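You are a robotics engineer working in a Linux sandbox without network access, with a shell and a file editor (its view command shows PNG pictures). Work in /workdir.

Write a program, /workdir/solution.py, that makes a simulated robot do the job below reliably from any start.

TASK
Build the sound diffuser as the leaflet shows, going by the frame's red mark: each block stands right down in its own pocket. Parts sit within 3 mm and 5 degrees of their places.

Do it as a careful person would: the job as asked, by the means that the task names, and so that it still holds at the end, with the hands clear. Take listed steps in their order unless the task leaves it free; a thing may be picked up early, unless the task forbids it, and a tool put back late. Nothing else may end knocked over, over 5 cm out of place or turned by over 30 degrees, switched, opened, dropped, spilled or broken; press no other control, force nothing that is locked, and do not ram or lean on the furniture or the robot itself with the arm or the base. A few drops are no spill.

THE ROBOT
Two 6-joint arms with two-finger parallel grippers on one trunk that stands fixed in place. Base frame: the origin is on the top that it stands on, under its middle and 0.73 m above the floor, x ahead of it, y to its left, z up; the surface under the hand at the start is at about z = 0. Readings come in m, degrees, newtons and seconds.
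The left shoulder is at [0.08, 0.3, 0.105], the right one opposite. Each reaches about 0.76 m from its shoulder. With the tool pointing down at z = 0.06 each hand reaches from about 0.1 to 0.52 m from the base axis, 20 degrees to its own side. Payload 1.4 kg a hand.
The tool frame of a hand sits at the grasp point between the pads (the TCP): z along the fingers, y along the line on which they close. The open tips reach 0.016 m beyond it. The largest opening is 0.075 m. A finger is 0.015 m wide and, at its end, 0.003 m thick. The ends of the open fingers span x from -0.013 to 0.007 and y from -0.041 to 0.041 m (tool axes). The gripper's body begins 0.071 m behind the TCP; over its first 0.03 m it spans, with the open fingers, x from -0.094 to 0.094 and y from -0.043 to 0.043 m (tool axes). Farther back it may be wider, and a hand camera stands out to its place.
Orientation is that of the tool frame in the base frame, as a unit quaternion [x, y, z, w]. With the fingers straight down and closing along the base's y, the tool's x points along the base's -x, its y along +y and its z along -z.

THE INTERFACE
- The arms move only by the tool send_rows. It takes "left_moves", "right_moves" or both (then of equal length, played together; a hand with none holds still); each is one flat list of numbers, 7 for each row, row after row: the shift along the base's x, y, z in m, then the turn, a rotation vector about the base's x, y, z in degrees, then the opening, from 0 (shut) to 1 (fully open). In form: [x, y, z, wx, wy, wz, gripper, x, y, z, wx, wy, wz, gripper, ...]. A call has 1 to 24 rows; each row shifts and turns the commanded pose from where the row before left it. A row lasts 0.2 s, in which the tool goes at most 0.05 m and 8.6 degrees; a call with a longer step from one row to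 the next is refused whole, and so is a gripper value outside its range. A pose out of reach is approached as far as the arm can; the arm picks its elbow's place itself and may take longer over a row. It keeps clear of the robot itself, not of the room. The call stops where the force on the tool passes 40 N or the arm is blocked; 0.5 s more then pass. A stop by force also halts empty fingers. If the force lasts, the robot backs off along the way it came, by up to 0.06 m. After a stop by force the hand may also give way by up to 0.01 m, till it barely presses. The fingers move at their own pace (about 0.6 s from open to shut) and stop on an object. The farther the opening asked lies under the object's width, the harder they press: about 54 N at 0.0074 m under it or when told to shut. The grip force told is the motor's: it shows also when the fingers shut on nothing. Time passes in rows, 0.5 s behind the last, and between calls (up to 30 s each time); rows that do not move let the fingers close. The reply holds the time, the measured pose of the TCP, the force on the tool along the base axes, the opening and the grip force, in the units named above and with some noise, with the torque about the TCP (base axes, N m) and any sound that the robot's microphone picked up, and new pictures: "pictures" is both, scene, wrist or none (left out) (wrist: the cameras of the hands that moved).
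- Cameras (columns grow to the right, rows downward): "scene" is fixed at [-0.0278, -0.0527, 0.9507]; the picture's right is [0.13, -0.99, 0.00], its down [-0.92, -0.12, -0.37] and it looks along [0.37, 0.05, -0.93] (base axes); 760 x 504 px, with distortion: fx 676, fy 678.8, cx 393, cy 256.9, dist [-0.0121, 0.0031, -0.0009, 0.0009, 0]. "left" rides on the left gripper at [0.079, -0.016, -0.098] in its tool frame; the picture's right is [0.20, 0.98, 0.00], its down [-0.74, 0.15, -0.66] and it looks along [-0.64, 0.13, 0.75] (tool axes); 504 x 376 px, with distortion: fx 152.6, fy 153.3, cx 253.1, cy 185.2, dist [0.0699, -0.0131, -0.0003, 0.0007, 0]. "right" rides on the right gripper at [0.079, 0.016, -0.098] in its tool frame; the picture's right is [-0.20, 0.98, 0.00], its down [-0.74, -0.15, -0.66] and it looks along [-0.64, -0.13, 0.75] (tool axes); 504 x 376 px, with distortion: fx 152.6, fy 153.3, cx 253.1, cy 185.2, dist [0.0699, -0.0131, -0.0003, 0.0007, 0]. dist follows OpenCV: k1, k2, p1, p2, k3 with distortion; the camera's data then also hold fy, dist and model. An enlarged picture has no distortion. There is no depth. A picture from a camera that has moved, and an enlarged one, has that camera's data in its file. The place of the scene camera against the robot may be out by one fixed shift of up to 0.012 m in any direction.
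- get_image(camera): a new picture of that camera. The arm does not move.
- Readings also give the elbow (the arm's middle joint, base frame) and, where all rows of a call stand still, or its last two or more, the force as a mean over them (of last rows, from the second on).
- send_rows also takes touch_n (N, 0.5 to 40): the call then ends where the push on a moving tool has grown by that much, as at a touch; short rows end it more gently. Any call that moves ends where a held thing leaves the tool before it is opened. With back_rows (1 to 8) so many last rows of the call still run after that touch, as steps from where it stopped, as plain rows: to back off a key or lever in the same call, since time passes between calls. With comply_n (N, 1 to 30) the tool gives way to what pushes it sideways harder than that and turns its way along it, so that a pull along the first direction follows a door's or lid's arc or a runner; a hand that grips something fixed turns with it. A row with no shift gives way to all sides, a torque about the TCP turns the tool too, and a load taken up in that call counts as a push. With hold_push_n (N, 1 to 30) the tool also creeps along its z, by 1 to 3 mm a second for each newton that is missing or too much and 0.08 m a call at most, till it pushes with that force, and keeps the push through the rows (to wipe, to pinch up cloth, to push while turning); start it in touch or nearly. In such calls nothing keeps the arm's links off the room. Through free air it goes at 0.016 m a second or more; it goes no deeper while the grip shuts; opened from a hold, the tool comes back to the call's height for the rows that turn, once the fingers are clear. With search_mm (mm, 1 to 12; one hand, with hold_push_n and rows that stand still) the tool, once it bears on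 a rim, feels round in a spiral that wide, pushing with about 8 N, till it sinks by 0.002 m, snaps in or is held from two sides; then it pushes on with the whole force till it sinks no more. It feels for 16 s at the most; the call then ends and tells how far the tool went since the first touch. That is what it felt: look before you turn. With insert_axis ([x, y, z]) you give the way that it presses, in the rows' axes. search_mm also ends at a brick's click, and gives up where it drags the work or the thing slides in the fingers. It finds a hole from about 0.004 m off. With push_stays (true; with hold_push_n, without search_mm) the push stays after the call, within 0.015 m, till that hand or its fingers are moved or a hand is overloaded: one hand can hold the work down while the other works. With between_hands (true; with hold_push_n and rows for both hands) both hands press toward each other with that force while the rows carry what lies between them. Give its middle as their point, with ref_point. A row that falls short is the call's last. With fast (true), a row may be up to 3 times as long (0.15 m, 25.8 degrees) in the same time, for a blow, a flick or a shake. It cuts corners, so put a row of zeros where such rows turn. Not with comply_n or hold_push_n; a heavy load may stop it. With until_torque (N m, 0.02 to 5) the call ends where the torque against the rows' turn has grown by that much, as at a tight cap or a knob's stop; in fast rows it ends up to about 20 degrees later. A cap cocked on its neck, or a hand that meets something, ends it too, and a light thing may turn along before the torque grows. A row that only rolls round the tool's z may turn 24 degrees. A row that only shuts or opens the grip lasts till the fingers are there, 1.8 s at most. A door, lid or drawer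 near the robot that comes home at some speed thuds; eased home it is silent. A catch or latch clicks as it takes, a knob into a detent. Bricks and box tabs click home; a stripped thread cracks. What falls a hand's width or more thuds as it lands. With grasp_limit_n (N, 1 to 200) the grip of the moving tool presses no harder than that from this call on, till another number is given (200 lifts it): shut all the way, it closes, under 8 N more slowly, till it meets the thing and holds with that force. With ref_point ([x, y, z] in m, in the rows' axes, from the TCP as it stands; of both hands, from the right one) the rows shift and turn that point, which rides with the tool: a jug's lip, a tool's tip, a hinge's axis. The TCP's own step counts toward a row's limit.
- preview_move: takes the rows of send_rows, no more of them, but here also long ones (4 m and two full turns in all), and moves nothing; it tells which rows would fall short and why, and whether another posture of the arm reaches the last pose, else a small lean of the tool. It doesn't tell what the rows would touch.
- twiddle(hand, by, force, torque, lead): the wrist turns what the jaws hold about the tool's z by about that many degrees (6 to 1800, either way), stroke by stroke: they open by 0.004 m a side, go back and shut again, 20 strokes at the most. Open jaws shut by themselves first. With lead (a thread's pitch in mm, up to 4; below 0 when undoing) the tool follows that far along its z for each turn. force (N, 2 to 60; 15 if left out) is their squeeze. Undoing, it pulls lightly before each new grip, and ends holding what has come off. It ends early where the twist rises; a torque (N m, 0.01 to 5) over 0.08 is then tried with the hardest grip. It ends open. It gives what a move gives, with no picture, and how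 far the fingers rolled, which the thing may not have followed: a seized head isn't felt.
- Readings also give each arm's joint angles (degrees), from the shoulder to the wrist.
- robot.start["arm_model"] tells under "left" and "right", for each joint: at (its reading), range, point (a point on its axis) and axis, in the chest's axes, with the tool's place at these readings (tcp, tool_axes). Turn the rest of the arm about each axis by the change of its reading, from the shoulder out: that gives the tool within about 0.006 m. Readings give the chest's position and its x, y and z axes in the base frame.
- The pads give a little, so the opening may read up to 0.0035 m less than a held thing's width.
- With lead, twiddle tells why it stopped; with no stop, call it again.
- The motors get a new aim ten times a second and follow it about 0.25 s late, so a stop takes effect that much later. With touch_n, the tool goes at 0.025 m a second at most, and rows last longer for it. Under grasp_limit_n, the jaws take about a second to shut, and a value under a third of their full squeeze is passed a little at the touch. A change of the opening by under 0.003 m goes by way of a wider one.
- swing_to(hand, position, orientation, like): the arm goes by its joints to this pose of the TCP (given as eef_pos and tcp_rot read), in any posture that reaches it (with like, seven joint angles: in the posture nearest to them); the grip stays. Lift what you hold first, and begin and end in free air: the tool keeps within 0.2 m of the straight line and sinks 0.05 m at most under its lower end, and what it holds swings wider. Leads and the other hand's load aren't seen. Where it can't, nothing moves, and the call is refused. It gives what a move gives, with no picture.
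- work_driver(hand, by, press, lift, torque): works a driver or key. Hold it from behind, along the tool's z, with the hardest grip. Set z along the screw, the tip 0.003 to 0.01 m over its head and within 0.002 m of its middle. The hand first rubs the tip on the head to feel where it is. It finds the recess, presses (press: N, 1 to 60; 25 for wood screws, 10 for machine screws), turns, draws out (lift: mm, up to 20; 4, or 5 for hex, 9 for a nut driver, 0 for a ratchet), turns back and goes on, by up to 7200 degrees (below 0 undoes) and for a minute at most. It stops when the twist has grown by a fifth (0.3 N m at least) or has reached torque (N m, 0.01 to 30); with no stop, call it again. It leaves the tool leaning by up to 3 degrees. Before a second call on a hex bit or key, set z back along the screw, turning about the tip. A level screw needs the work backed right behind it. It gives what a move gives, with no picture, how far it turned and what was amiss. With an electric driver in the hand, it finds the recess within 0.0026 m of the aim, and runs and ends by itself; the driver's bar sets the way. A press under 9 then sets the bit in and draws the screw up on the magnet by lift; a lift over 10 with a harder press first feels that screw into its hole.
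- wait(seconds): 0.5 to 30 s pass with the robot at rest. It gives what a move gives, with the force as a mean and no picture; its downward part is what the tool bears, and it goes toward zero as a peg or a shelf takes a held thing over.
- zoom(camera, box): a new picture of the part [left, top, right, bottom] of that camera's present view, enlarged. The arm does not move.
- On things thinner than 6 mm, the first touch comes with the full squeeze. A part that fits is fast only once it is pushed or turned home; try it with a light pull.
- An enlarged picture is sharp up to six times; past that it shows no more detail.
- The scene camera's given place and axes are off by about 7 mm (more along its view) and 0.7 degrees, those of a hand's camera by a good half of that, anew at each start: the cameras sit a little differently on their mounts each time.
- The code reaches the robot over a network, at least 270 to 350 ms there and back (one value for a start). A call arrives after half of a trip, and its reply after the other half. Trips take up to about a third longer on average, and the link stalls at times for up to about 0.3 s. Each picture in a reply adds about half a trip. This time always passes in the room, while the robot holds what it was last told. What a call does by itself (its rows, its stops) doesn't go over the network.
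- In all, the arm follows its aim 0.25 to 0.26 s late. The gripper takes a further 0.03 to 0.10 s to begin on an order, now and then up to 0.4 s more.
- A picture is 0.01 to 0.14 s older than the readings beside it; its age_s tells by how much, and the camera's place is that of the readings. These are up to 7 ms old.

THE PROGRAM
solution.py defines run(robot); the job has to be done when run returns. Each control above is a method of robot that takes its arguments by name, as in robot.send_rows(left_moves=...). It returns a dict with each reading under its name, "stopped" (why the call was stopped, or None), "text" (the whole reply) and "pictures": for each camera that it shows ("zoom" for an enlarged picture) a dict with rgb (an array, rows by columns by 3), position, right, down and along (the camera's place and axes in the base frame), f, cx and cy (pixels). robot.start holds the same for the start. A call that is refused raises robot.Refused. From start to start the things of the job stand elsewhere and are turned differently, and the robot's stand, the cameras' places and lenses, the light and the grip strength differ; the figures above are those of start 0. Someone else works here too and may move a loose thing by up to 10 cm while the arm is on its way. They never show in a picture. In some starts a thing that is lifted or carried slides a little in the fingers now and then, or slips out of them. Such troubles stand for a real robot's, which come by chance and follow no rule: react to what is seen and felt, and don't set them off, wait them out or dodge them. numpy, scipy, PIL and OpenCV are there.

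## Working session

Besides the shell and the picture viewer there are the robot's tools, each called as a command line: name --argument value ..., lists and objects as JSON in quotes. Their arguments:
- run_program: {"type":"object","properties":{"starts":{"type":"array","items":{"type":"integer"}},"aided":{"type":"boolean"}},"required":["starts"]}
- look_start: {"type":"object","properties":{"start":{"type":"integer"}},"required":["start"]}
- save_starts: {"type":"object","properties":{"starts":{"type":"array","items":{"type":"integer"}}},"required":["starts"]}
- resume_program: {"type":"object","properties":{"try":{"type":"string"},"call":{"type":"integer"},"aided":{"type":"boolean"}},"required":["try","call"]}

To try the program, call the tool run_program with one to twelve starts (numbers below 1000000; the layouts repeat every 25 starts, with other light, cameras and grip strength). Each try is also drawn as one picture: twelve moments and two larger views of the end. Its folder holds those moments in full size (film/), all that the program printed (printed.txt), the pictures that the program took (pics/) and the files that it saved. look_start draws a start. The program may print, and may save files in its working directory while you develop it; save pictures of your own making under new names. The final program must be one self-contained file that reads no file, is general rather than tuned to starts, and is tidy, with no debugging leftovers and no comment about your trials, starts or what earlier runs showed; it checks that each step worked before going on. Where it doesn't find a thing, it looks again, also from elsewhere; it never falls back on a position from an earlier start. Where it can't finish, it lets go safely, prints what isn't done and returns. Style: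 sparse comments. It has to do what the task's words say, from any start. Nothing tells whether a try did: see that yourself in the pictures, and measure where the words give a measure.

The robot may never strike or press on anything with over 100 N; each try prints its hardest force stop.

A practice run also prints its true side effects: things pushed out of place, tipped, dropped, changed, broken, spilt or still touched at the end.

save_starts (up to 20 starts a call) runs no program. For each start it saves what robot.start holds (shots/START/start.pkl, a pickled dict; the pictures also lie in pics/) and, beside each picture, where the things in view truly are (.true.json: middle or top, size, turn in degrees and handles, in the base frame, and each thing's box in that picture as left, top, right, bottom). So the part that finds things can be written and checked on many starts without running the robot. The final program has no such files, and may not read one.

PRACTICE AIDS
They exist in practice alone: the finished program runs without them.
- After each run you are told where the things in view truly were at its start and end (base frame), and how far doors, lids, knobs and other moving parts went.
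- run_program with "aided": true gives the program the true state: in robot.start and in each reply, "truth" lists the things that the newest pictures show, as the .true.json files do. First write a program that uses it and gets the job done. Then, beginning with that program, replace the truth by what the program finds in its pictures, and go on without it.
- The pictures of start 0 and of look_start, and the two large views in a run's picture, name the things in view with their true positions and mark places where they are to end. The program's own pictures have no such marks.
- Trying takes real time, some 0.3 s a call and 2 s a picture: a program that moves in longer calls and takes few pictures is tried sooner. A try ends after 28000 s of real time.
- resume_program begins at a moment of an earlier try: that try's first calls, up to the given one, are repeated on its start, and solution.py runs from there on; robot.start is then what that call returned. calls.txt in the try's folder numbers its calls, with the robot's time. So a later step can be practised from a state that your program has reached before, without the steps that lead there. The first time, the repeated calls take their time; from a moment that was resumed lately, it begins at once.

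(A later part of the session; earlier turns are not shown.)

```bash
cd /workdir && cat src/see.py src/world.py
```

```text
# ---------------------------------------------------------------- pictures

TURNS = 8
# Log colours as brightness, red against green and green against blue; and weighted for finding edges.
TONES = np.array([[1 / 3, 1 / 3, 1 / 3], [1, -1, 0], [0, 1, -1]], np.float32)
EDGE_MIX = np.array([[0.33, 0.45, 0.22], [1.2, -1.2, 0], [0, 0.7, -0.7]], np.float32)
# Each material's tones against the table's, lit and shaded, with their spread.
MATERIALS = {CREAM: [((0.3, -0.06, -0.04), (0.25, 0.04, 0.06)), ((-0.35, 0.02, 0.06), (0.35, 0.05, 0.08))],
             TEAL: [((-0.26, -0.7, -0.3), (0.3, 0.12, 0.08)), ((-0.8, -0.6, -0.22), (0.4, 0.15, 0.08))],
             ORANGE: [((-0.2, 0.35, 0.3), (0.3, 0.06, 0.11)), ((-0.66, 0.4, 0.47), (0.4, 0.06, 0.12)),
                      ((-1.35, 0.31, 0.18), (0.25, 0.055, 0.12))],
             BROWN: [((-0.55, 0.1, -0.08), (0.3, 0.04, 0.08)), ((-1.0, 0.17, 0.04), (0.35, 0.045, 0.1))],
             BLACK: [((-0.5, -0.12, -0.25), (0.3, 0.05, 0.07)), ((-1.1, -0.07, -0.18), (0.3, 0.06, 0.08))],
             RED: [((-0.23, 0.79, -0.22), (0.3, 0.15, 0.1))],
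             PAPER: [((0.4, -0.13, -0.23), (0.25, 0.04, 0.05))],
             TABLE: [((-0.05, 0, 0), (0.3, 0.03, 0.05))]}
# The table's tint against that of white and grey things.
WARMTH = (0.13, 0.23)


def grid(low, high, step):
    return np.stack(np.meshgrid(*map(np.arange, low, high, np.broadcast_to(step, len(low)))), -1).reshape(-1, len(low))


def spread(degrees, mm):
    return np.r_[np.broadcast_to(degrees, 3) * RAD, np.broadcast_to(mm, 3) / 1000]


FIT_FLOOR = np.diag(spread(0.08, 0.12) ** 2)


def camera_pose(pic):
    axes = np.c_[pic["right"], pic["down"], pic["along"]]
    return pose(Rotation.from_matrix(axes).as_matrix(), pic["position"])


def log_colours(rgb):
    return np.log(cv2.GaussianBlur(np.asarray(rgb, np.float32), (0, 0), 0.9) + 12)


def table_tint(pic):
    """The tint of the wood in a wide picture: common on the table, and warmer than the commonest grey."""
    tones = log_colours(pic["rgb"]) @ TONES[1:].T
    c = apply(inv(camera_pose(pic)), grid([0.1, -0.35, 0], [0.42, 0.35, 1e-3], 0.003))
    px = (c[:, :2] / np.maximum(c[:, 2:], 1e-3) * pic["f"] + [pic["cx"], pic["cy"]]).astype(int)
    cols, rows = px[((px >= 0) & (px < tones.shape[1::-1])).all(1)].T
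    on_table, tones, bins = tones[rows, cols], tones.reshape(-1, 2), np.arange(-0.2, 0.8, 0.01)
    votes = np.prod([cv2.GaussianBlur(np.histogram2d(*t.T, bins)[0], (0, 0), 2.5) + 0.01
                     for t in (on_table, tones + WARMTH)], 0)
    tint = bins[list(np.unravel_index(votes.argmax(), votes.shape))]
    for width in (0.08, 0.06):
        wood = (np.abs(tones - tint) < [0.8 * width, width]).all(1)
        if wood.any():
            tint = np.median(tones[wood], 0)
    return tint


def home_in(score, starts, step, tolerance, rounds=7):
    """A random search for the best nudges, ever narrower and stricter."""
    xs = starts
    for k in range(rounds):
        best = xs[np.argsort(-score(xs, tolerance * 0.7 ** k))[:8]]
        xs = np.r_[best, np.repeat(best, 16, 0) + RANDOM.normal(size=(16 * len(best), 6)) * step * 0.7 ** k]
    return best[0]


class Picture:
    """An undistorted picture; T is the camera's pose as far as it is known."""

    def __init__(self, pic, camera, tint, reading=None, tool=None, gap=None):
        self.camera, self.reading = camera, reading
        self.told = self.T = camera_pose(pic)
        self.f, self.centre = pic["f"], np.array([pic["cx"], pic["cy"]])
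        rgb = np.asarray(pic["rgb"], np.uint8)
        self.size = np.array(rgb.shape[1::-1])
        usable = np.ones(rgb.shape[:2], np.uint8)
        if pic.get("dist") is not None:
            lens = np.array([[self.f, 0, pic["cx"]], [0, pic.get("fy", self.f), pic["cy"]], [0, 0, 1]])
            ideal = lens.copy()
            ideal[1, 1] = self.f
            maps = cv2.initUndistortRectifyMap(lens, np.array(pic["dist"], float), None, ideal,
                                               rgb.shape[1::-1], cv2.CV_32FC1)
            rgb = cv2.remap(rgb, *maps, cv2.INTER_CUBIC, borderMode=cv2.BORDER_REPLICATE)
            usable = cv2.remap(usable, *maps, cv2.INTER_NEAREST)
        self.rgb = rgb
        self.inside = cv2.erode(usable, np.ones((5, 5), np.uint8), borderValue=0) > 0
        self.usable = self.inside if tool is None else self.inside & ~self.hand_mask(self.T @ tool, gap)
        self.linear = cv2.GaussianBlur((rgb.astype(np.float32) / 255) ** 2.2, (0, 0), 0.7)
        self.log = log_colours(rgb)
        self.colours = self.colour_maps(tint)
        self.edge_maps = {}

    def hand_mask(self, tool, gap):
        mask = np.zeros(self.size[::-1], np.uint8)
        parts = [finger_corners(gap, s)[k:k + 8] for s in (1, -1) for k in range(0, 4 * len(FINGER) - 4, 4)]
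        parts.append(CORNERS * [0.052, 0.064, 0.02] + [-0.046, 0, -0.085])
        parts.append(CORNERS * [0.03, 0.03, 0.03] + [-0.044, 0, -0.12])
        for part in parts:
            px = self.project(apply(tool, part))[0]
            cv2.fillConvexPoly(mask, cv2.convexHull(np.clip(px, -5e3, 5e3).astype(np.int32)), 1)
        return cv2.distanceTransform(1 - mask, cv2.DIST_L2, 3) < 0.02 * self.f

    def colour_maps(self, tint):
        """How much each pixel looks like each material, from 0 to 1, at half the size."""
        tones = self.log[::2, ::2] @ TONES.T - np.r_[0, tint].astype(np.float32)
        wood = (np.abs(tones[..., 1:]) < [0.035, 0.06]).all(2)
        tones[..., 0] -= np.median(tones[wood, 0]) if wood.mean() > 0.04 else np.percentile(tones[..., 0], 90) - 0.2
        # Where red or green is clipped, a bright material's tones may be this much higher than they look.
        clipped = (self.rgb[::2, ::2, [0, 0, 1]] > 248) * np.float32([0, 0.16, 0.22])

        def off(mean, sigma):
            d = tones - np.float32(mean)
            d = np.maximum(d, np.minimum(d + clipped, 0)) if mean[0] > -0.3 else d
            return ((d / np.float32(sigma)) ** 2).sum(2)

        maps = np.zeros((TABLE + 1,) + wood.shape, np.float32)
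        for material, kinds in MATERIALS.items():
            maps[material] = 1 / (1 + (np.min([off(*kind) for kind in kinds], 0) / 7) ** 2)
        return maps

    def project(self, pts):
        """Pixels and depths of points of the base frame."""
        c = (pts - self.T[:3, 3]) @ self.T[:3, :3]
        depth = np.maximum(c[..., 2], 1e-3)
        return c[..., :2] * (self.f / depth[..., None]) + self.centre, depth

    def cells(self, px):
        px = np.clip(px + 0.5, 0, self.size - 1).astype(np.int32)
        return px[..., 1], px[..., 0]

    def colour_at(self, pts, colour, held=False):
        """How much the points look like the colour, and whether they are in view."""
        rows, cols = self.cells(self.project(pts)[0])
        return self.colours[colour, rows // 2, cols // 2], (self.inside if held else self.usable)[rows, cols]

    def flow(self, px, depth, direction):
        """How a point's pixel moves when the point goes along the direction."""
        d = direction @ self.T[:3, :3]
        return (self.f * d[..., :2] - (px - self.centre) * d[..., 2:]) / depth[..., None]

    def edges(self, level):
        """Edge strength from 0 to 255 for each direction, widened by about 2 ** level pixels."""
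        if level not in self.edge_maps:
            maps = self.edges(0) if level else self.sharp_edges()
            width = 2 ** level + 1 if level else 3
            maps = [cv2.dilate(m, np.ones((width, width), np.uint8)) for m in maps]
            if level:
                maps = [cv2.GaussianBlur(m, (0, 0), 0.3 * width) for m in maps]
            self.edge_maps[level] = np.array(maps)
        return self.edge_maps[level]

    def sharp_edges(self):
        mix = cv2.transform(self.log, EDGE_MIX)
        gx, gy = cv2.Sobel(mix, -1, 1, 0) / 8, cv2.Sobel(mix, -1, 0, 1) / 8
        xx, yy, xy = (cv2.GaussianBlur(m.sum(2), (0, 0), 0.7) for m in (gx * gx, gy * gy, gx * gy))
        span = np.hypot(xx - yy, 2 * xy) + 1e-9
        size = np.sqrt(span)
        ridge = size / cv2.dilate(size, np.ones((3, 3), np.uint8))
        strength = np.clip((size - cv2.blur(size, (9, 9)) / 2) / 0.02 - 0.3, 0, 1) * ridge ** 2
        angles = np.arange(TURNS) * 2 * math.pi / TURNS
        agree = [((yy - xx) * math.cos(a) - 2 * xy * math.sin(a)) / span for a in angles]
        return [(255 * strength * np.clip(3 * a - 1.6, 0, 1)).astype(np.uint8) for a in agree]

    def unhidden(self, pts, solids):
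        clear = np.ones(len(pts), bool)
        for boxes, T in solids:
            clear[clear] = ~hidden_by(boxes, T, self.T[:3, 3], pts[clear])
        return clear

    def match(self, shape, poses, tolerance, clear=True, held=False):
        """For many poses at once: how well edges and colours bear each out, and how much of it shows."""
        R, p, n = poses[:, :3, :3].transpose(0, 2, 1), poses[:, None, :3, 3], len(shape.at)
        clear = np.broadcast_to(clear, len(shape.points))
        eye = (self.T[:3, 3] - p) @ poses[:, :3, :3]
        front1, front2 = ((eye @ m.T)[:, 0] > (m * shape.at).sum(1) for m in (shape.n1, shape.n2))
        px, depth = self.project(shape.at @ R + p)
        cells = self.cells(px)
        tangent = self.flow(px, depth, shape.along @ R)
        turn = np.rint(np.arctan2(tangent[..., 1], tangent[..., 0]) * TURNS / math.pi).astype(int) % TURNS
        weight = ((front1 ^ front2) + 0.4 * (front1 & front2 & shape.crease)) * shape.share
        weight *= np.sqrt(np.abs(tangent).sum(2) * depth / self.f).clip(0, 1)
        seen = weight * (self.inside if held else self.usable)[cells] * clear[:n]
        scale = self.f * (seen / depth).sum() / (seen.sum() + 1e-9)
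        level = int(np.clip(round(math.log2(tolerance * scale + 1e-9)), 0, 5))
        edge = (self.edges(level)[(turn,) + cells] * seen).sum(1) / 255 / (seen.sum(1) + 1e-9)
        like, in_view = self.colour_at(shape.face_at @ R + p, shape.face_colour, held)
        facing = (eye @ shape.face_normal.T)[:, 0] - (shape.face_normal * shape.face_at).sum(1)
        faces = np.clip(facing / np.linalg.norm(eye, axis=2), 0, 1) * in_view * clear[n:]
        colour = (like * faces).sum(1) / (faces.sum(1) + 1e-3)
        return edge * colour, seen.sum(1) / (weight.sum(1) + 1e-9)

    def judge(self, kind, T, solids, held=False):
        shape = FINE[kind]
        score, shown = self.match(shape, T[None], 0.0012, self.unhidden(apply(T, shape.points), solids), held)
        return score[0], shown[0]

    def fit(self, kind, T, doubt, solids, held=False):
        """How well the edges agree, the nudge of T that fits best within the doubt, and what they tell of it."""
        shape, prior, starts = COARSE[kind], np.linalg.inv(doubt), [np.zeros(6)]
        sigma = np.sqrt(np.diag(doubt))
        loose = max(sigma[3:].max(), sigma[:3].max() * shape.radius)
        if loose * self.f / np.linalg.norm(T[:3, 3] - self.T[:3, 3]) > 1.2:
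            clear = self.unhidden(apply(T, shape.points), solids)

            def score(xs, tolerance):
                good, shown = self.match(shape, nudge_all(T, xs), tolerance, clear, held)
                return good * np.minimum(1, 0.5 + 2 * shown) - 0.003 * (xs @ prior * xs).sum(1)

            for _ in range(3 if held else 1):
                xs = RANDOM.multivariate_normal(starts[0], 1.7 * doubt, int(np.clip(loose * 1e5, 200, 3000)))
                starts.append(home_in(score, xs, np.minimum(0.6 * sigma, spread(2.5, 7)), min(loose, 0.01)))
        return max((self.settle(kind, T, x, prior, solids, held) for x in starts), key=lambda fit: fit[0])

    def settle(self, kind, T, x, prior, solids, held):
        for reach in (8, 6) * held + (4, 3, 2, 1.5, 1.5):
            S = nudged(T, x)
            rows, offset, found, due, line = self.measure(kind, S, solids + [(FINE[kind].boxes, S)], reach, held)
            due = due / np.maximum(1, np.bincount(line, due * found)[line] / 3)
            w = found * due / (1 + (offset / (0.4 * reach)) ** 2) ** 1.5 / 0.4 ** 2
            H = rows.T * w @ rows
            H, g = np.split(np.linalg.solve(np.eye(6) + H @ FIT_FLOOR, np.c_[H, rows.T @ (w * offset)]), [6], 1)
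            pull = g[:, 0] + H @ x
            x = np.linalg.solve(prior + H, pull)
        due = due / np.maximum(1, np.bincount(line, due)[line] / 3)
        agreement = (found * due) @ np.exp(-offset ** 2) / (due.sum() + 1)
        return agreement - 0.003 * x @ prior @ x, x, H, pull

    def measure(self, kind, T, solids, reach, held):
        """Finds the edges near where they are expected: how they move with a nudge, and how far off they are."""
        shape = FINE[kind]
        eye = apply(inv(T), self.T[:3, 3]) - shape.at
        eye /= np.linalg.norm(eye, axis=1)[:, None]
        f1, f2 = (eye * shape.n1).sum(1), (eye * shape.n2).sum(1)
        outline = (f1 * f2 < 0) & (np.maximum(f1, f2) > 0.03)
        crease = (np.minimum(f1, f2) > 0.12) & shape.crease
        # A rounded edge shows where the line of sight grazes it; a crease shows at its middle.
        a, b = (np.where(outline, np.abs(f), 1)[:, None] for f in (f2, f1))
        inset = shape.n1 + shape.n2 - (a * shape.n1 + b * shape.n2) / (np.hypot(a, b) + 1e-9)
        pts = apply(T, shape.at - ROUNDING * shape.crease[:, None] * inset)
        px, depth = self.project(pts)
        i = np.flatnonzero((outline | crease) & (self.inside if held else self.usable)[self.cells(px)] & (depth > 0.02))
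        i = i[self.unhidden(apply(T, shape.at[i]), solids)]
        if len(i) < 4:
            return np.zeros((0, 6)), *np.zeros((3, 0)), np.zeros(0, int)
        pts, px, depth = pts[i], px[i], depth[i]
        tangent = self.flow(px, depth, shape.along[i] @ T[:3, :3].T)
        length = np.linalg.norm(tangent, axis=1)
        tangent /= length[:, None] + 1e-9
        normal = tangent[:, ::-1] * [1, -1]
        outward = self.flow(px, depth, (shape.n1[i] + shape.n2[i]) @ T[:3, :3].T)
        normal *= np.where((outward * normal).sum(1) < 0, -1, 1)[:, None]

        steps = np.arange(-2 * math.ceil(reach) - 14, 2 * math.ceil(reach) + 15) / 2
        line = px[:, None] + normal[:, None] * steps[:, None]

        def profile(image):
            return sum(cv2.remap(image, (line + k * tangent[:, None]).astype(np.float32), None, cv2.INTER_LINEAR,
                                 borderMode=cv2.BORDER_REPLICATE) for k in (-1.5, 0, 1.5)) / 3

        logs, linear = profile(self.log), profile(self.linear)
        change = (logs[:, 2:] - logs[:, :-2]) @ EDGE_MIX.T
        size = np.linalg.norm(change, axis=2)
        colour = shape.colour[i]
        size[(colour == STRIP)[:, None] & (change[..., 0] > 0)] = 0
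        size[(colour == BLACK)[:, None] & (change[..., 0] < 0)] = 0
        peak = np.zeros_like(size)
        peak[:, 1:-1] = size[:, 1:-1] * (size[:, 1:-1] >= np.maximum(size[:, :-2], size[:, 2:]))
        peak[:, np.abs(steps[1:-1]) > reach + 0.5] = 0
        merit = peak / (peak + 0.08) * np.exp(-0.5 * (steps[1:-1] / (0.7 * reach)) ** 2)
        k = np.clip(merit.argmax(1), 4, size.shape[1] - 5)
        rows = np.arange(len(i))[:, None]
        strength = peak[rows[:, 0], k]

        # The edge lies where the light, not its logarithm, changes fastest.
        near = k[:, None] + np.arange(-4, 5)
        slope = (linear[:, 2:] - linear[:, :-2])[rows, near]
        scale = linear[rows, near + 1].mean(1, keepdims=True) + 0.004
        slope = (slope * slope[:, 4:5] / scale ** 2).sum(2)
        j = slope[:, 1:-1].argmax(1)[:, None] + 1
        before, top, after = slope[rows, j + [-1, 0, 1]].T
        offset = steps[1:-1][near[rows, j][:, 0]] + 0.25 * np.clip(
            (before - after) / np.minimum(before - 2 * top + after, -1e-12), -1, 1)

        width = ROUNDING * self.f / depth
        mass = size ** 2 * (np.abs(steps[1:-1] - offset[:, None]) < (1.5 + width)[:, None]) + 1e-12
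        offset = np.where(outline[i], offset, mass @ steps[1:-1] / mass.sum(1))

        due = np.where(outline[i], 1, 0.6 / (1 + (width / 1.5) ** 2))
        due *= np.minimum(1, length * 0.004 / 3) * np.where(self.usable[self.cells(px)] | (kind == FINGERS), 1, 0.25)
        pull = np.c_[normal * self.f, -(normal * (px - self.centre)).sum(1)] / depth[:, None] @ self.T[:3, :3].T
        found = np.clip(strength / 0.04 - 0.4, 0, 1)
        return np.c_[np.cross(pts - T[:3, 3], pull), pull], offset, found, due, shape.line[i]


# ---------------------------------------------------------------- what is known

SLACK, IN_POCKET = spread(0.25, 0.9), spread([0.2, 0.2, 1], [0.5, 0.5, 0.2])
PARK = {"left": np.array([15, -15, 85, 80, 0, 0]) * RAD, "right": np.array([-15, -15, 85, 80, 0, 0]) * RAD}
SURE, SEEN, GONE, MARGIN = 0.75, 0.45, 0.3, 0.08
HERE = np.eye(4)


class Trouble(Exception):
    """A step did not work out; the work goes on from a fresh look."""


class Thing:
    """T is the pose in the axes of the parent: the room, a hand's name or the frame."""

    def __init__(self, kind, index):
        self.kind, self.index = kind, index
        self.T, self.parent, self.pocket = HERE, None, None
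        self.known = False
        self.score = self.failures = self.misses = 0


class World:
    """A Kalman filter over the arms' and cameras' errors and the poses of all things."""

    def __init__(self, start):
        self.kin = {h: Kinematics(start["arm_model"][h], np.array(start["chest position"])) for h in HANDS}
        self.reading = {h: read_pose(start, h) for h in HANDS}
        self.eye = {h: inv(self.reading[h]) @ camera_pose(start["pictures"][h]) for h in HANDS}
        self.tint = {camera: table_tint(pic) for camera, pic in start["pictures"].items()}
        self.size = 0
        self.joints, self.base, self.mount, self.slack = ({h: self.claim(n) for h in HANDS} for n in (5, 6, 6, 6))
        self.mount["scene"] = self.claim(6)
        self.frame = Thing(FRAME, self.claim(6))
        self.blocks = [Thing(kind, self.claim(6)) for kind in range(4) for _ in range(4)]
        self.fingers = {h: Thing(FINGERS, self.claim(6)) for h in HANDS}
        self.leaflets, self.zones = [], []
        self.sightings, self.mishaps = {h: 0 for h in HANDS}, {h: [] for h in HANDS}
        self.x, self.P = np.zeros(self.size), np.zeros((self.size, self.size))
        self.restart(self.mount["scene"], spread(0.8, 10))
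        for h in HANDS:
            self.restart(self.joints[h], np.array([0.5, 0.7, 2.5, 2.5, 2.2]) * RAD)
            self.restart(self.base[h], spread(0.8, [9, 7, 6]))
            self.restart(self.mount[h], spread(0.45, [3, 3, 5]))
            self.set(self.fingers[h], np.eye(4), spread(0.4, 0.5), h)

    def claim(self, n):
        self.size += n
        return np.arange(self.size - n, self.size)

    def restart(self, index, sigma):
        self.P[index], self.P[:, index] = 0, 0
        self.P[index, index] = np.square(sigma)

    def loosen(self, thing, sigma):
        self.P[thing.index, thing.index] += np.square(sigma)

    def set(self, thing, T, sigma, parent=None, pocket=None):
        thing.T, thing.parent, thing.known, thing.pocket = T, parent, True, pocket
        self.x[thing.index] = 0
        self.restart(thing.index, sigma)

    def forget(self, thing):
        """Its last place is kept as a hint for the search."""
        self.set(thing, self.pose(thing), spread(0, 0))
        thing.known = False

    def things(self):
        return [t for t in [self.frame] + self.blocks if t.known]

    def load(self, hand):
        return next((b for b in self.blocks if b.parent == hand), None)

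    def parked(self, hand):
        return apart(self.reading[hand], self.kin[hand].forward(PARK[hand]))[0] < 0.03

    def calibrated(self, hand):
        return self.sightings[hand] >= 2

    def foot(self, hand):
        return np.r_[self.kin[hand].base, 0]

    def stand(self, hand):
        return nudged(np.eye(4), self.x[self.base[hand]], self.foot(hand))

    def tool_at(self, hand, q):
        """The true pose of the tool at these motor angles."""
        return self.stand(hand) @ self.kin[hand].forward(q + np.r_[0, self.x[self.joints[hand]]])

    def angles(self, hand, T, room=2 * RAD):
        """The motor angles that bring the tool to T, or None."""
        kin = self.kin[hand]
        q = kin.inverse(inv(self.stand(hand)) @ T)
        q[1:] -= self.x[self.joints[hand]]
        return q if kin.room(q) >= room else None

    def tool(self, hand, reading=None):
        q = self.kin[hand].inverse(self.reading[hand] if reading is None else reading)
        return nudged(self.tool_at(hand, q), self.x[self.slack[hand]])

    def motor_pose(self, hand, T):
        """The reading at which the tool would truly be at T, near the present posture."""
        q = self.angles(hand, nudged(T, -self.x[self.slack[hand]]), -RAD)
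        if q is None:
            raise Trouble("out of reach")
        return self.kin[hand].forward(q)

    def mounted(self, hand):
        return self.eye[hand] @ nudged(np.eye(4), self.x[self.mount[hand]])

    def camera(self, pic):
        if pic.camera == "scene":
            return nudged(pic.told, self.x[self.mount["scene"]])
        return self.tool(pic.camera, pic.reading) @ self.mounted(pic.camera)

    def local(self, thing):
        return nudged(thing.T, self.x[thing.index])

    def pose(self, thing):
        if thing.parent is None:
            return self.local(thing)
        return (self.tool(thing.parent) if thing.parent in HANDS else self.pose(thing.parent)) @ self.local(thing)

    def depends(self, item):
        """The entries of the state that a hand, the scene camera or a thing hangs on."""
        if item is None:
            return np.zeros(0, int)
        if item in HANDS:
            return np.r_[self.joints[item], self.base[item], self.slack[item], self.mount[item]]
        return self.mount[item] if item == "scene" else np.r_[item.index, self.depends(item.parent)]

    def solids(self, without=()):
        return ([(FINE[t.kind].boxes, self.pose(t)) for t in self.things() if t not in without]
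                + [(LEAFLET[None], T) for T in self.leaflets])

    def corners(self, block):
        return apply(self.pose(block), CORNERS * FINE[block.kind].bounds[1])

    def level(self, block):
        return np.abs(self.pose(block)[Z, :3]).max() > 0.99

    def rests(self, kind, T):
        """Whether a block could be at T: in touch with something, but not sunk into it."""
        solids = self.solids()

        def room(pts):
            return min(pts[:, Z].min(), *(box_distance(pts[:, None], S, boxes.transpose(1, 0, 2)).min()
                                          for boxes, S in solids))

        skin = block_points(kind)
        return room(apply(T, np.r_[0.75 * skin, [[0, 0, 0]]])) > 0 and room(apply(T, skin)) < 0.007

    def vacant(self, kind):
        taken = [b.pocket for b in self.blocks]
        return [(r, c) for r in range(4) for c in range(4) if PATTERN[r][c] == kind and (r, c) not in taken]

    def stands_in(self, block, pocket):
        T = inv(self.pose(self.frame) @ pocket_pose(*pocket)) @ self.pose(block)
        return np.linalg.norm(T[:2, 3]) < 0.008 and -0.012 < T[Z, 3] < 0.006 and abs(T[2, 2]) > math.cos(9 * RAD)

    def count_in(self, block):
        """Takes a block that is found in a pocket of its kind as placed."""
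        for pocket in self.vacant(block.kind) * (block.pocket is None):
            if self.stands_in(block, pocket):
                self.set(block, pocket_pose(*pocket), IN_POCKET, self.frame, pocket)

    def new_posture(self, hand):
        """Forgets the play that the joints had at the last posture."""
        self.x[self.slack[hand]] = 0
        self.restart(self.slack[hand], SLACK)

    def link(self, pic, thing):
        """How the thing seems to turn and shift in the picture with each entry of the state."""
        T, A = self.pose(thing), np.zeros((6, self.size))
        for i in np.union1d(self.depends(pic.camera), self.depends(thing)):
            self.x[i] += 1e-6
            S = pic.T @ inv(self.camera(pic)) @ self.pose(thing)
            self.x[i] -= 1e-6
            D = S[:3, :3] @ T[:3, :3].T
            A[:, i] = np.r_[D[2, 1], D[0, 2], D[1, 0], S[:3, 3] - T[:3, 3]] / 1e-6
        return A

    def trial(self, pic, thing, P, solids):
        """The score, the share in view, and the state and its doubt after a fit that starts from the doubt P."""
        held, before = thing.parent == pic.camera, self.x.copy()
        for _ in range(2):
            T, A = self.pose(thing), self.link(pic, thing)
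            doubt = A @ P @ A.T + 1e-12 * np.eye(6)
            agreement, nudge, H, pull = pic.fit(thing.kind, T, doubt, solids, held)
            score, shown = pic.judge(thing.kind, nudged(T, nudge), solids, held)
            gain = P @ A.T @ np.linalg.inv(np.eye(6) + H @ doubt)
            self.x = self.x + gain @ pull
            pic.T = self.camera(pic)
            if score < GONE or np.abs(nudge / spread(1, 5)).max() < 1:
                break
        x, self.x, P = self.x, before, P - gain @ H @ A @ P
        pic.T = self.camera(pic)
        return agreement, score, shown, x, (P + P.T) / 2

    def sight(self, pic, thing, upsets=(), least=SEEN):
        """Fits the thing to the picture and learns from it; upsets tell how far it may have been shifted.
        True if it is seen, False if it is not there, None if the picture cannot tell."""
        solids = [] if thing.kind == FINGERS else self.solids([thing])
        pic.T, thing.score = self.camera(pic), 0
        glimpse = 0.08 if thing is self.frame else 0.15
        if pic.judge(thing.kind, self.pose(thing), solids, thing.parent == pic.camera)[1] < glimpse:
            return None
        best = self.trial(pic, thing, self.P, solids)
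        for upset in upsets:
            if best[0] < SURE:
                P = self.P.copy()
                P[thing.index, thing.index] += np.square(upset)
                other = self.trial(pic, thing, P, solids)
                if other[0] > best[0] + MARGIN and other[1] > max(least + MARGIN, best[1] - 0.02) and other[2] > 0.25:
                    best = other
        _, thing.score, shown, x, P = best
        if thing.score < least or shown < glimpse:
            return False if thing.score < GONE and shown > 0.6 else None
        self.x, self.P = x, P
        pic.T = self.camera(pic)
        return True


def read_pose(reply, hand):
    return pose(Rotation.from_quat(reply[hand + "_tcp_rot"]).as_matrix(), reply[hand + "_eef_pos"])
```

```bash
cd /workdir && cat src/find.py
```

```text
# ---------------------------------------------------------------- finding things

UPRIGHT, LYING = np.eye(3), turns(Y, math.pi / 2)


def turned_at(places, axes):
    """Poses with each of the axes at each of the places."""
    return pose(np.tile(axes, (len(places), 1, 1)), np.repeat(places, len(axes), 0))


def match_many(pic, kind, poses, tolerance):
    parts = [pic.match(COARSE[kind], poses[k:k + 1500], tolerance) for k in range(0, len(poses), 1500)]
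    return np.concatenate(parts, 1) if parts else np.zeros((2, 0))


def peaks(poses, score, least, count, spacing):
    """The best poses, no two of them close together."""
    found = []
    while len(found) < count and len(score) and score.max() > least:
        found.append(poses[score.argmax()])
        score = score * (np.linalg.norm(poses[:, :3, 3] - found[-1][:3, 3], axis=1) > spacing)
    return found


def frame_guesses(pic, least=0.2):
    """Poses of the frame that put its mark on something red and fit the picture."""
    places = grid([0.0, -0.8, RIM], [0.6, 0.8, RIM + 1e-3], 0.004)
    like, in_view = pic.colour_at(places, RED)
    places = places[(like > 0.5) & in_view]
    places = places[RANDOM.permutation(len(places))[:250]]
    poses = turned_at(places, turns(Z, np.arange(0, 360, 5) * RAD)) @ pose(None, [(INNER + OUTER) / 2, 0, -RIM])
    score, shown = match_many(pic, FRAME, poses, 0.008)
    return peaks(poses, score * np.minimum(1, shown / 0.6), least, 4, 0.03)


def support(pictures, kind, T, solids):
    """A function that tells for nudges of T how well all the pictures together bear them out."""
    shape, views = COARSE[kind], []
    for pic in pictures:
        if pic.match(shape, T[None], 0.005)[1][0] > 0.05:
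            views.append((pic, pic.unhidden(apply(T, shape.points), solids)))

    def score(xs, tolerance):
        poses = nudge_all(T, xs)
        total, weight = np.zeros(len(xs)), np.full(len(xs), 0.3)
        for pic, clear in views:
            good, shown = pic.match(shape, poses, max(tolerance, 0.002), clear)
            w = shown ** 2 * (0.3 + good)
            total, weight = total + w * good, weight + w
        return total / weight

    return score


def refine(pictures, kind, T, solids, step, tolerance):
    score = support(pictures, kind, T, solids)
    T = nudged(T, home_in(score, np.r_[np.zeros((1, 6)), RANDOM.normal(size=(60, 6)) * step], step, tolerance, 5))
    return support(pictures, kind, T, solids)(np.zeros((1, 6)), 0.002)[0], T


def find_leaflets(pictures, middle):
    """Sheets that lean back behind the frame: paper inside their lower and side edges, none outside."""
    lower, sides = grid([-0.19], [0.2], 0.038)[:, 0], grid([0.02], [0.2], 0.035)[:, 0]
    points = []
    for sign, d in ((1, 0.004), (1, 0.012), (1, 0.03), (-1, -0.004), (-1, -0.012), (-1, -0.03)):
        points += [(min(d, 0) * 0.9, y, max(d, d / 2), sign) for y in lower]
        points += [(0, side * (0.21 - d), z, sign) for z in sides for side in (1, -1)]
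    points = np.array(points)

    def score(poses):
        pts, total, views = points[:, :3] @ poses[:, :3, :3].transpose(0, 2, 1) + poses[:, None, :3, 3], 0, 0.5
        for pic in pictures:
            paper, in_view = pic.colour_at(pts, PAPER)
            table = pic.colour_at(pts, TABLE)[0]
            total += in_view * np.where(points[:, 3] > 0, paper - 2 * table, table / 2 - paper)
            views += in_view
        return (total / views).mean(1)

    places = grid([middle[0] + 0.05, middle[1] - 0.8, 0], [0.7, middle[1] + 0.8, 1e-3], [0.008, 0.016, 1])
    poses = turned_at(places, turns(Y, np.array([LEAFLET_LEAN])))
    step, found = spread([0, 0, 1.5], [5, 10, 0]), []
    for T in peaks(poses, score(poses), 0.03, 4, 0.42):
        T = nudged(T, home_in(lambda xs, _: score(nudge_all(T, xs)), np.zeros((8, 6)), step, 0))
        found.append((score(T[None])[0], T))
    return found


def block_guesses(pic, kind, places, axes, solids):
    """The likeliest poses of a block in one picture, from these middles and turns."""
    around = np.r_[[[0, 0, 0]], 0.009 * AXES, -0.009 * AXES]
    like, in_view = pic.colour_at(places[:, None] + around, kind)
    places = places[in_view[:, 0] & ((like * in_view).sum(1) > 0.55 * in_view.sum(1))]
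    places = places[pic.unhidden(places, solids)]
    poses = turned_at(places, axes)
    score, shown = match_many(pic, kind, poses, 0.004)
    return peaks(poses, score * np.minimum(1, shown / 0.6), 0.35, 5, 0.02)


def table_fits(pictures, kind, lying, y, solids):
    """Scores and poses of blocks that stand, or lie, on the table round y."""
    z = SIDE / 2 if lying else LENGTHS[kind] / 2
    axes = turns(Z, np.arange(0, 180 if lying else 90, 15) * RAD) @ (LYING if lying else UPRIGHT)
    places, guesses = grid([-0.05, y - 0.48, z], [0.7, y + 0.48, z + 1e-3], 0.005), []
    for pic in pictures:
        for T in block_guesses(pic, kind, places, axes, solids):
            if all(apart(T, S)[0] > 0.008 for S in guesses):
                guesses.append(T)
    return [refine(pictures, kind, T, solids, spread([0, 0, 6], [3, 3, 0]), 0.004) for T in guesses]


def pocket_fits(pictures, kind, frame, solids):
    """Scores and poses of blocks that stand in any of the pockets."""
    places = grid([-1.5 * PITCH] * 2 + [FLOOR + LENGTHS[kind] / 2], [2 * PITCH] * 3, [PITCH, PITCH, 1])
    return [refine(pictures, kind, T, solids, spread([0, 0, 1], [1, 1, 0]), 0.003) for T in frame @ pose(None, places)
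            if support(pictures, kind, T, solids)(np.zeros((1, 6)), 0.004)[0] > 0.4]


def loose_fits(pictures, kind, near, solids):
    """Scores and poses of blocks that have come to rest in any way, where the pictures agree on their colour."""
    places = grid([near[0] - 0.22, near[1] - 0.22, 0.015], [near[0] + 0.22, near[1] + 0.22, 0.16], 0.007)
    places = places[sum(np.prod(pic.colour_at(places, kind), 0) for pic in pictures) > 0.8]
    for boxes, T in solids:
        places = places[box_distance(places, T, boxes[0]) > 0.008]
    votes = np.zeros(len(places))
    for pic in pictures:
        like, in_view = pic.colour_at(places, kind)
        votes += (in_view & pic.unhidden(places, solids)) * np.minimum(like - 0.45, 0.25)
    places, votes = places[votes > 0.25], votes[votes > 0.25]
    tree = KDTree(places)
    mass = np.array([votes[i].sum() for i in tree.query_ball_point(places, 0.02)])
    fits = []
    for T in peaks(pose(None, places), mass, 5, 4, 0.03):
        xs = np.c_[Rotation.random(3000, RANDOM).as_rotvec(), RANDOM.normal(size=(3000, 3)) * 0.006]
        score = support(pictures, kind, T, [])
        for S in nudge_all(T, xs[np.argsort(-score(xs, 0.008))[:6]]):
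            S = refine(pictures, kind, S, solids, spread(8, 5), 0.007)[1]
            fits.append(refine(pictures, kind, S, solids, spread(3, 2), 0.003))
    return fits
```

```bash
cd /workdir && cat src/move.py
```

```text
# ---------------------------------------------------------------- the robot

class Arms:
    """Sends moves, takes pictures and keeps the readings."""

    def __init__(self, robot, world):
        self.robot, self.world = robot, world
        self.grip = {h: OPENING for h in HANDS}
        self.reply = robot.start

    def call(self, control, **arguments):
        try:
            return getattr(self.robot, control)(**arguments)
        except self.robot.Refused as why:
            raise Trouble(f"refused: {why}")

    def note(self, reply):
        self.reply = reply
        for h in HANDS:
            self.world.reading[h] = read_pose(reply, h)

    def gap(self, hand):
        return self.reply[hand + "_finger_gap"]

    def q(self, hand):
        return self.world.kin[hand].inverse(self.world.reading[hand])

    def rows(self, hand, poses):
        rows = []
        for last, T in zip(poses, poses[1:]):
            rows += [*(T[:3, 3] - last[:3, 3]), *(rotvec(T[:3, :3] @ last[:3, :3].T) / RAD), self.grip[hand] / OPENING]
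        return {hand + "_moves": [float(v) for v in rows]}

    def send(self, hand, poses, **options):
        """Makes the steps between the motor poses, a row each. Returns why it stopped early, or None."""
        for k in range(0, len(poses) - 1, 24):
            self.note(self.call("send_rows", **self.rows(hand, poses[k:k + 25]), **options))
            why = self.reply["stopped"] or next((s for s in SHORTFALLS if s in self.reply["text"]), None)
            if why:
                return why
        return None

    def allows(self, hand, column):
        """Whether the controller would let the hand down the column, even a little nearer to the shoulder."""
        kin = self.world.kin[hand]
        nearer = turns(Z, column[0][0]) @ [-0.003, 0, -0.002]
        poses = list(kin.forward(np.linspace(self.q(hand), column[-1], 8)))
        poses += [shifted(kin.forward(q), nearer) for q in column[::-1]]
        text = self.call("preview_move", **self.rows(hand, poses))["text"]
        short = re.search(r"fall short: rows?([\d, ]+)", text)
        # An arm that is in the way now will be parked before this one moves.
        if not short or "other arm" in text and not self.world.parked(OTHER[hand]):
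            return True
        return all(int(row) < 8 for row in re.findall(r"\d+", short[1]))

    def follow(self, hand, legs, step=0.04):
        """Goes along the legs of a route, with a short rest at the end of each. False if the arm falls short."""
        poses = [self.world.reading[hand]]
        for leg in legs:
            if len(leg) > 1:
                poses += thin([poses[-1], *self.world.kin[hand].forward(np.array(leg[1:]))], step)[1:]
                poses.append(poses[-1])
        why = self.send(hand, poses)
        if why and why not in SHORTFALLS:
            raise Trouble(why)
        return not why

    def steer(self, hand, T, step=0.015, **options):
        """One straight move toward the true tool pose T."""
        return self.send(hand, thin([self.world.reading[hand], self.world.motor_pose(hand, T)], step), **options)

    def rest(self, hand, **options):
        return self.send(hand, [self.world.reading[hand]] * 3, **options)

    def set_gap(self, hand, gap):
        self.grip[hand] = gap
        self.rest(hand)

    def scene(self):
        return Picture(self.call("get_image", camera="scene")["pictures"]["scene"], "scene", self.world.tint["scene"])

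    def look(self, hand, pts):
        """An enlarged picture of the points from the hand's camera."""
        w, lens = self.world, self.robot.start["pictures"][hand]
        c = apply(inv(w.tool(hand) @ w.mounted(hand)), pts)
        size = np.array(lens["rgb"].shape[1::-1])
        px = np.clip(c[:, :2] / np.maximum(c[:, 2:], 0.02) * lens["f"] + [lens["cx"], lens["cy"]], 0, size)
        half = size * np.clip((np.ptp(px, axis=0) / size).max(), 0.2, 0.8) / 2
        middle = np.clip((px.min(0) + px.max(0)) / 2, half, size - half)
        box = [int(v) for v in np.r_[middle - half, middle + half]]
        pic = self.call("zoom", camera=hand, box=box)["pictures"]["zoom"]
        w.reading[hand] = camera_pose(pic) @ inv(w.eye[hand])
        w.new_posture(hand)
        return self.wrap(pic, hand)

    def wrap(self, pic, hand):
        w = self.world
        picture = Picture(pic, hand, w.tint[hand], w.reading[hand], inv(w.mounted(hand)), self.gap(hand))
        picture.T = w.camera(picture)
        return picture


SHORTFALLS = ("out of reach", "robot's body")


def thin(poses, step):
    """As few rows as keep close to the poses and within a row's limits."""
    dense = poses[:1]
    for T in poses[1:]:
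        shift, turn = apart(dense[-1], T)
        n = int(max(shift / step, turn / (7.5 * RAD))) + 1
        dense += [blend(dense[-1], T, (k + 1) / n) for k in range(n)]
    rows, i = dense[:1], 0
    while i < len(dense) - 1:
        j = i + 1
        while j < len(dense) - 1:
            shift, turn = apart(dense[i], dense[j + 1])
            middle = blend(dense[(i + j + 1) // 2], dense[(i + j + 2) // 2], 0.5)
            bow = apart(blend(dense[i], dense[j + 1], 0.5), middle)
            if shift > step or turn > 7.5 * RAD or bow[0] > 0.003 or bow[1] > 1 * RAD:
                break
            j += 1
        rows.append(dense[j])
        i = j
    return rows
```

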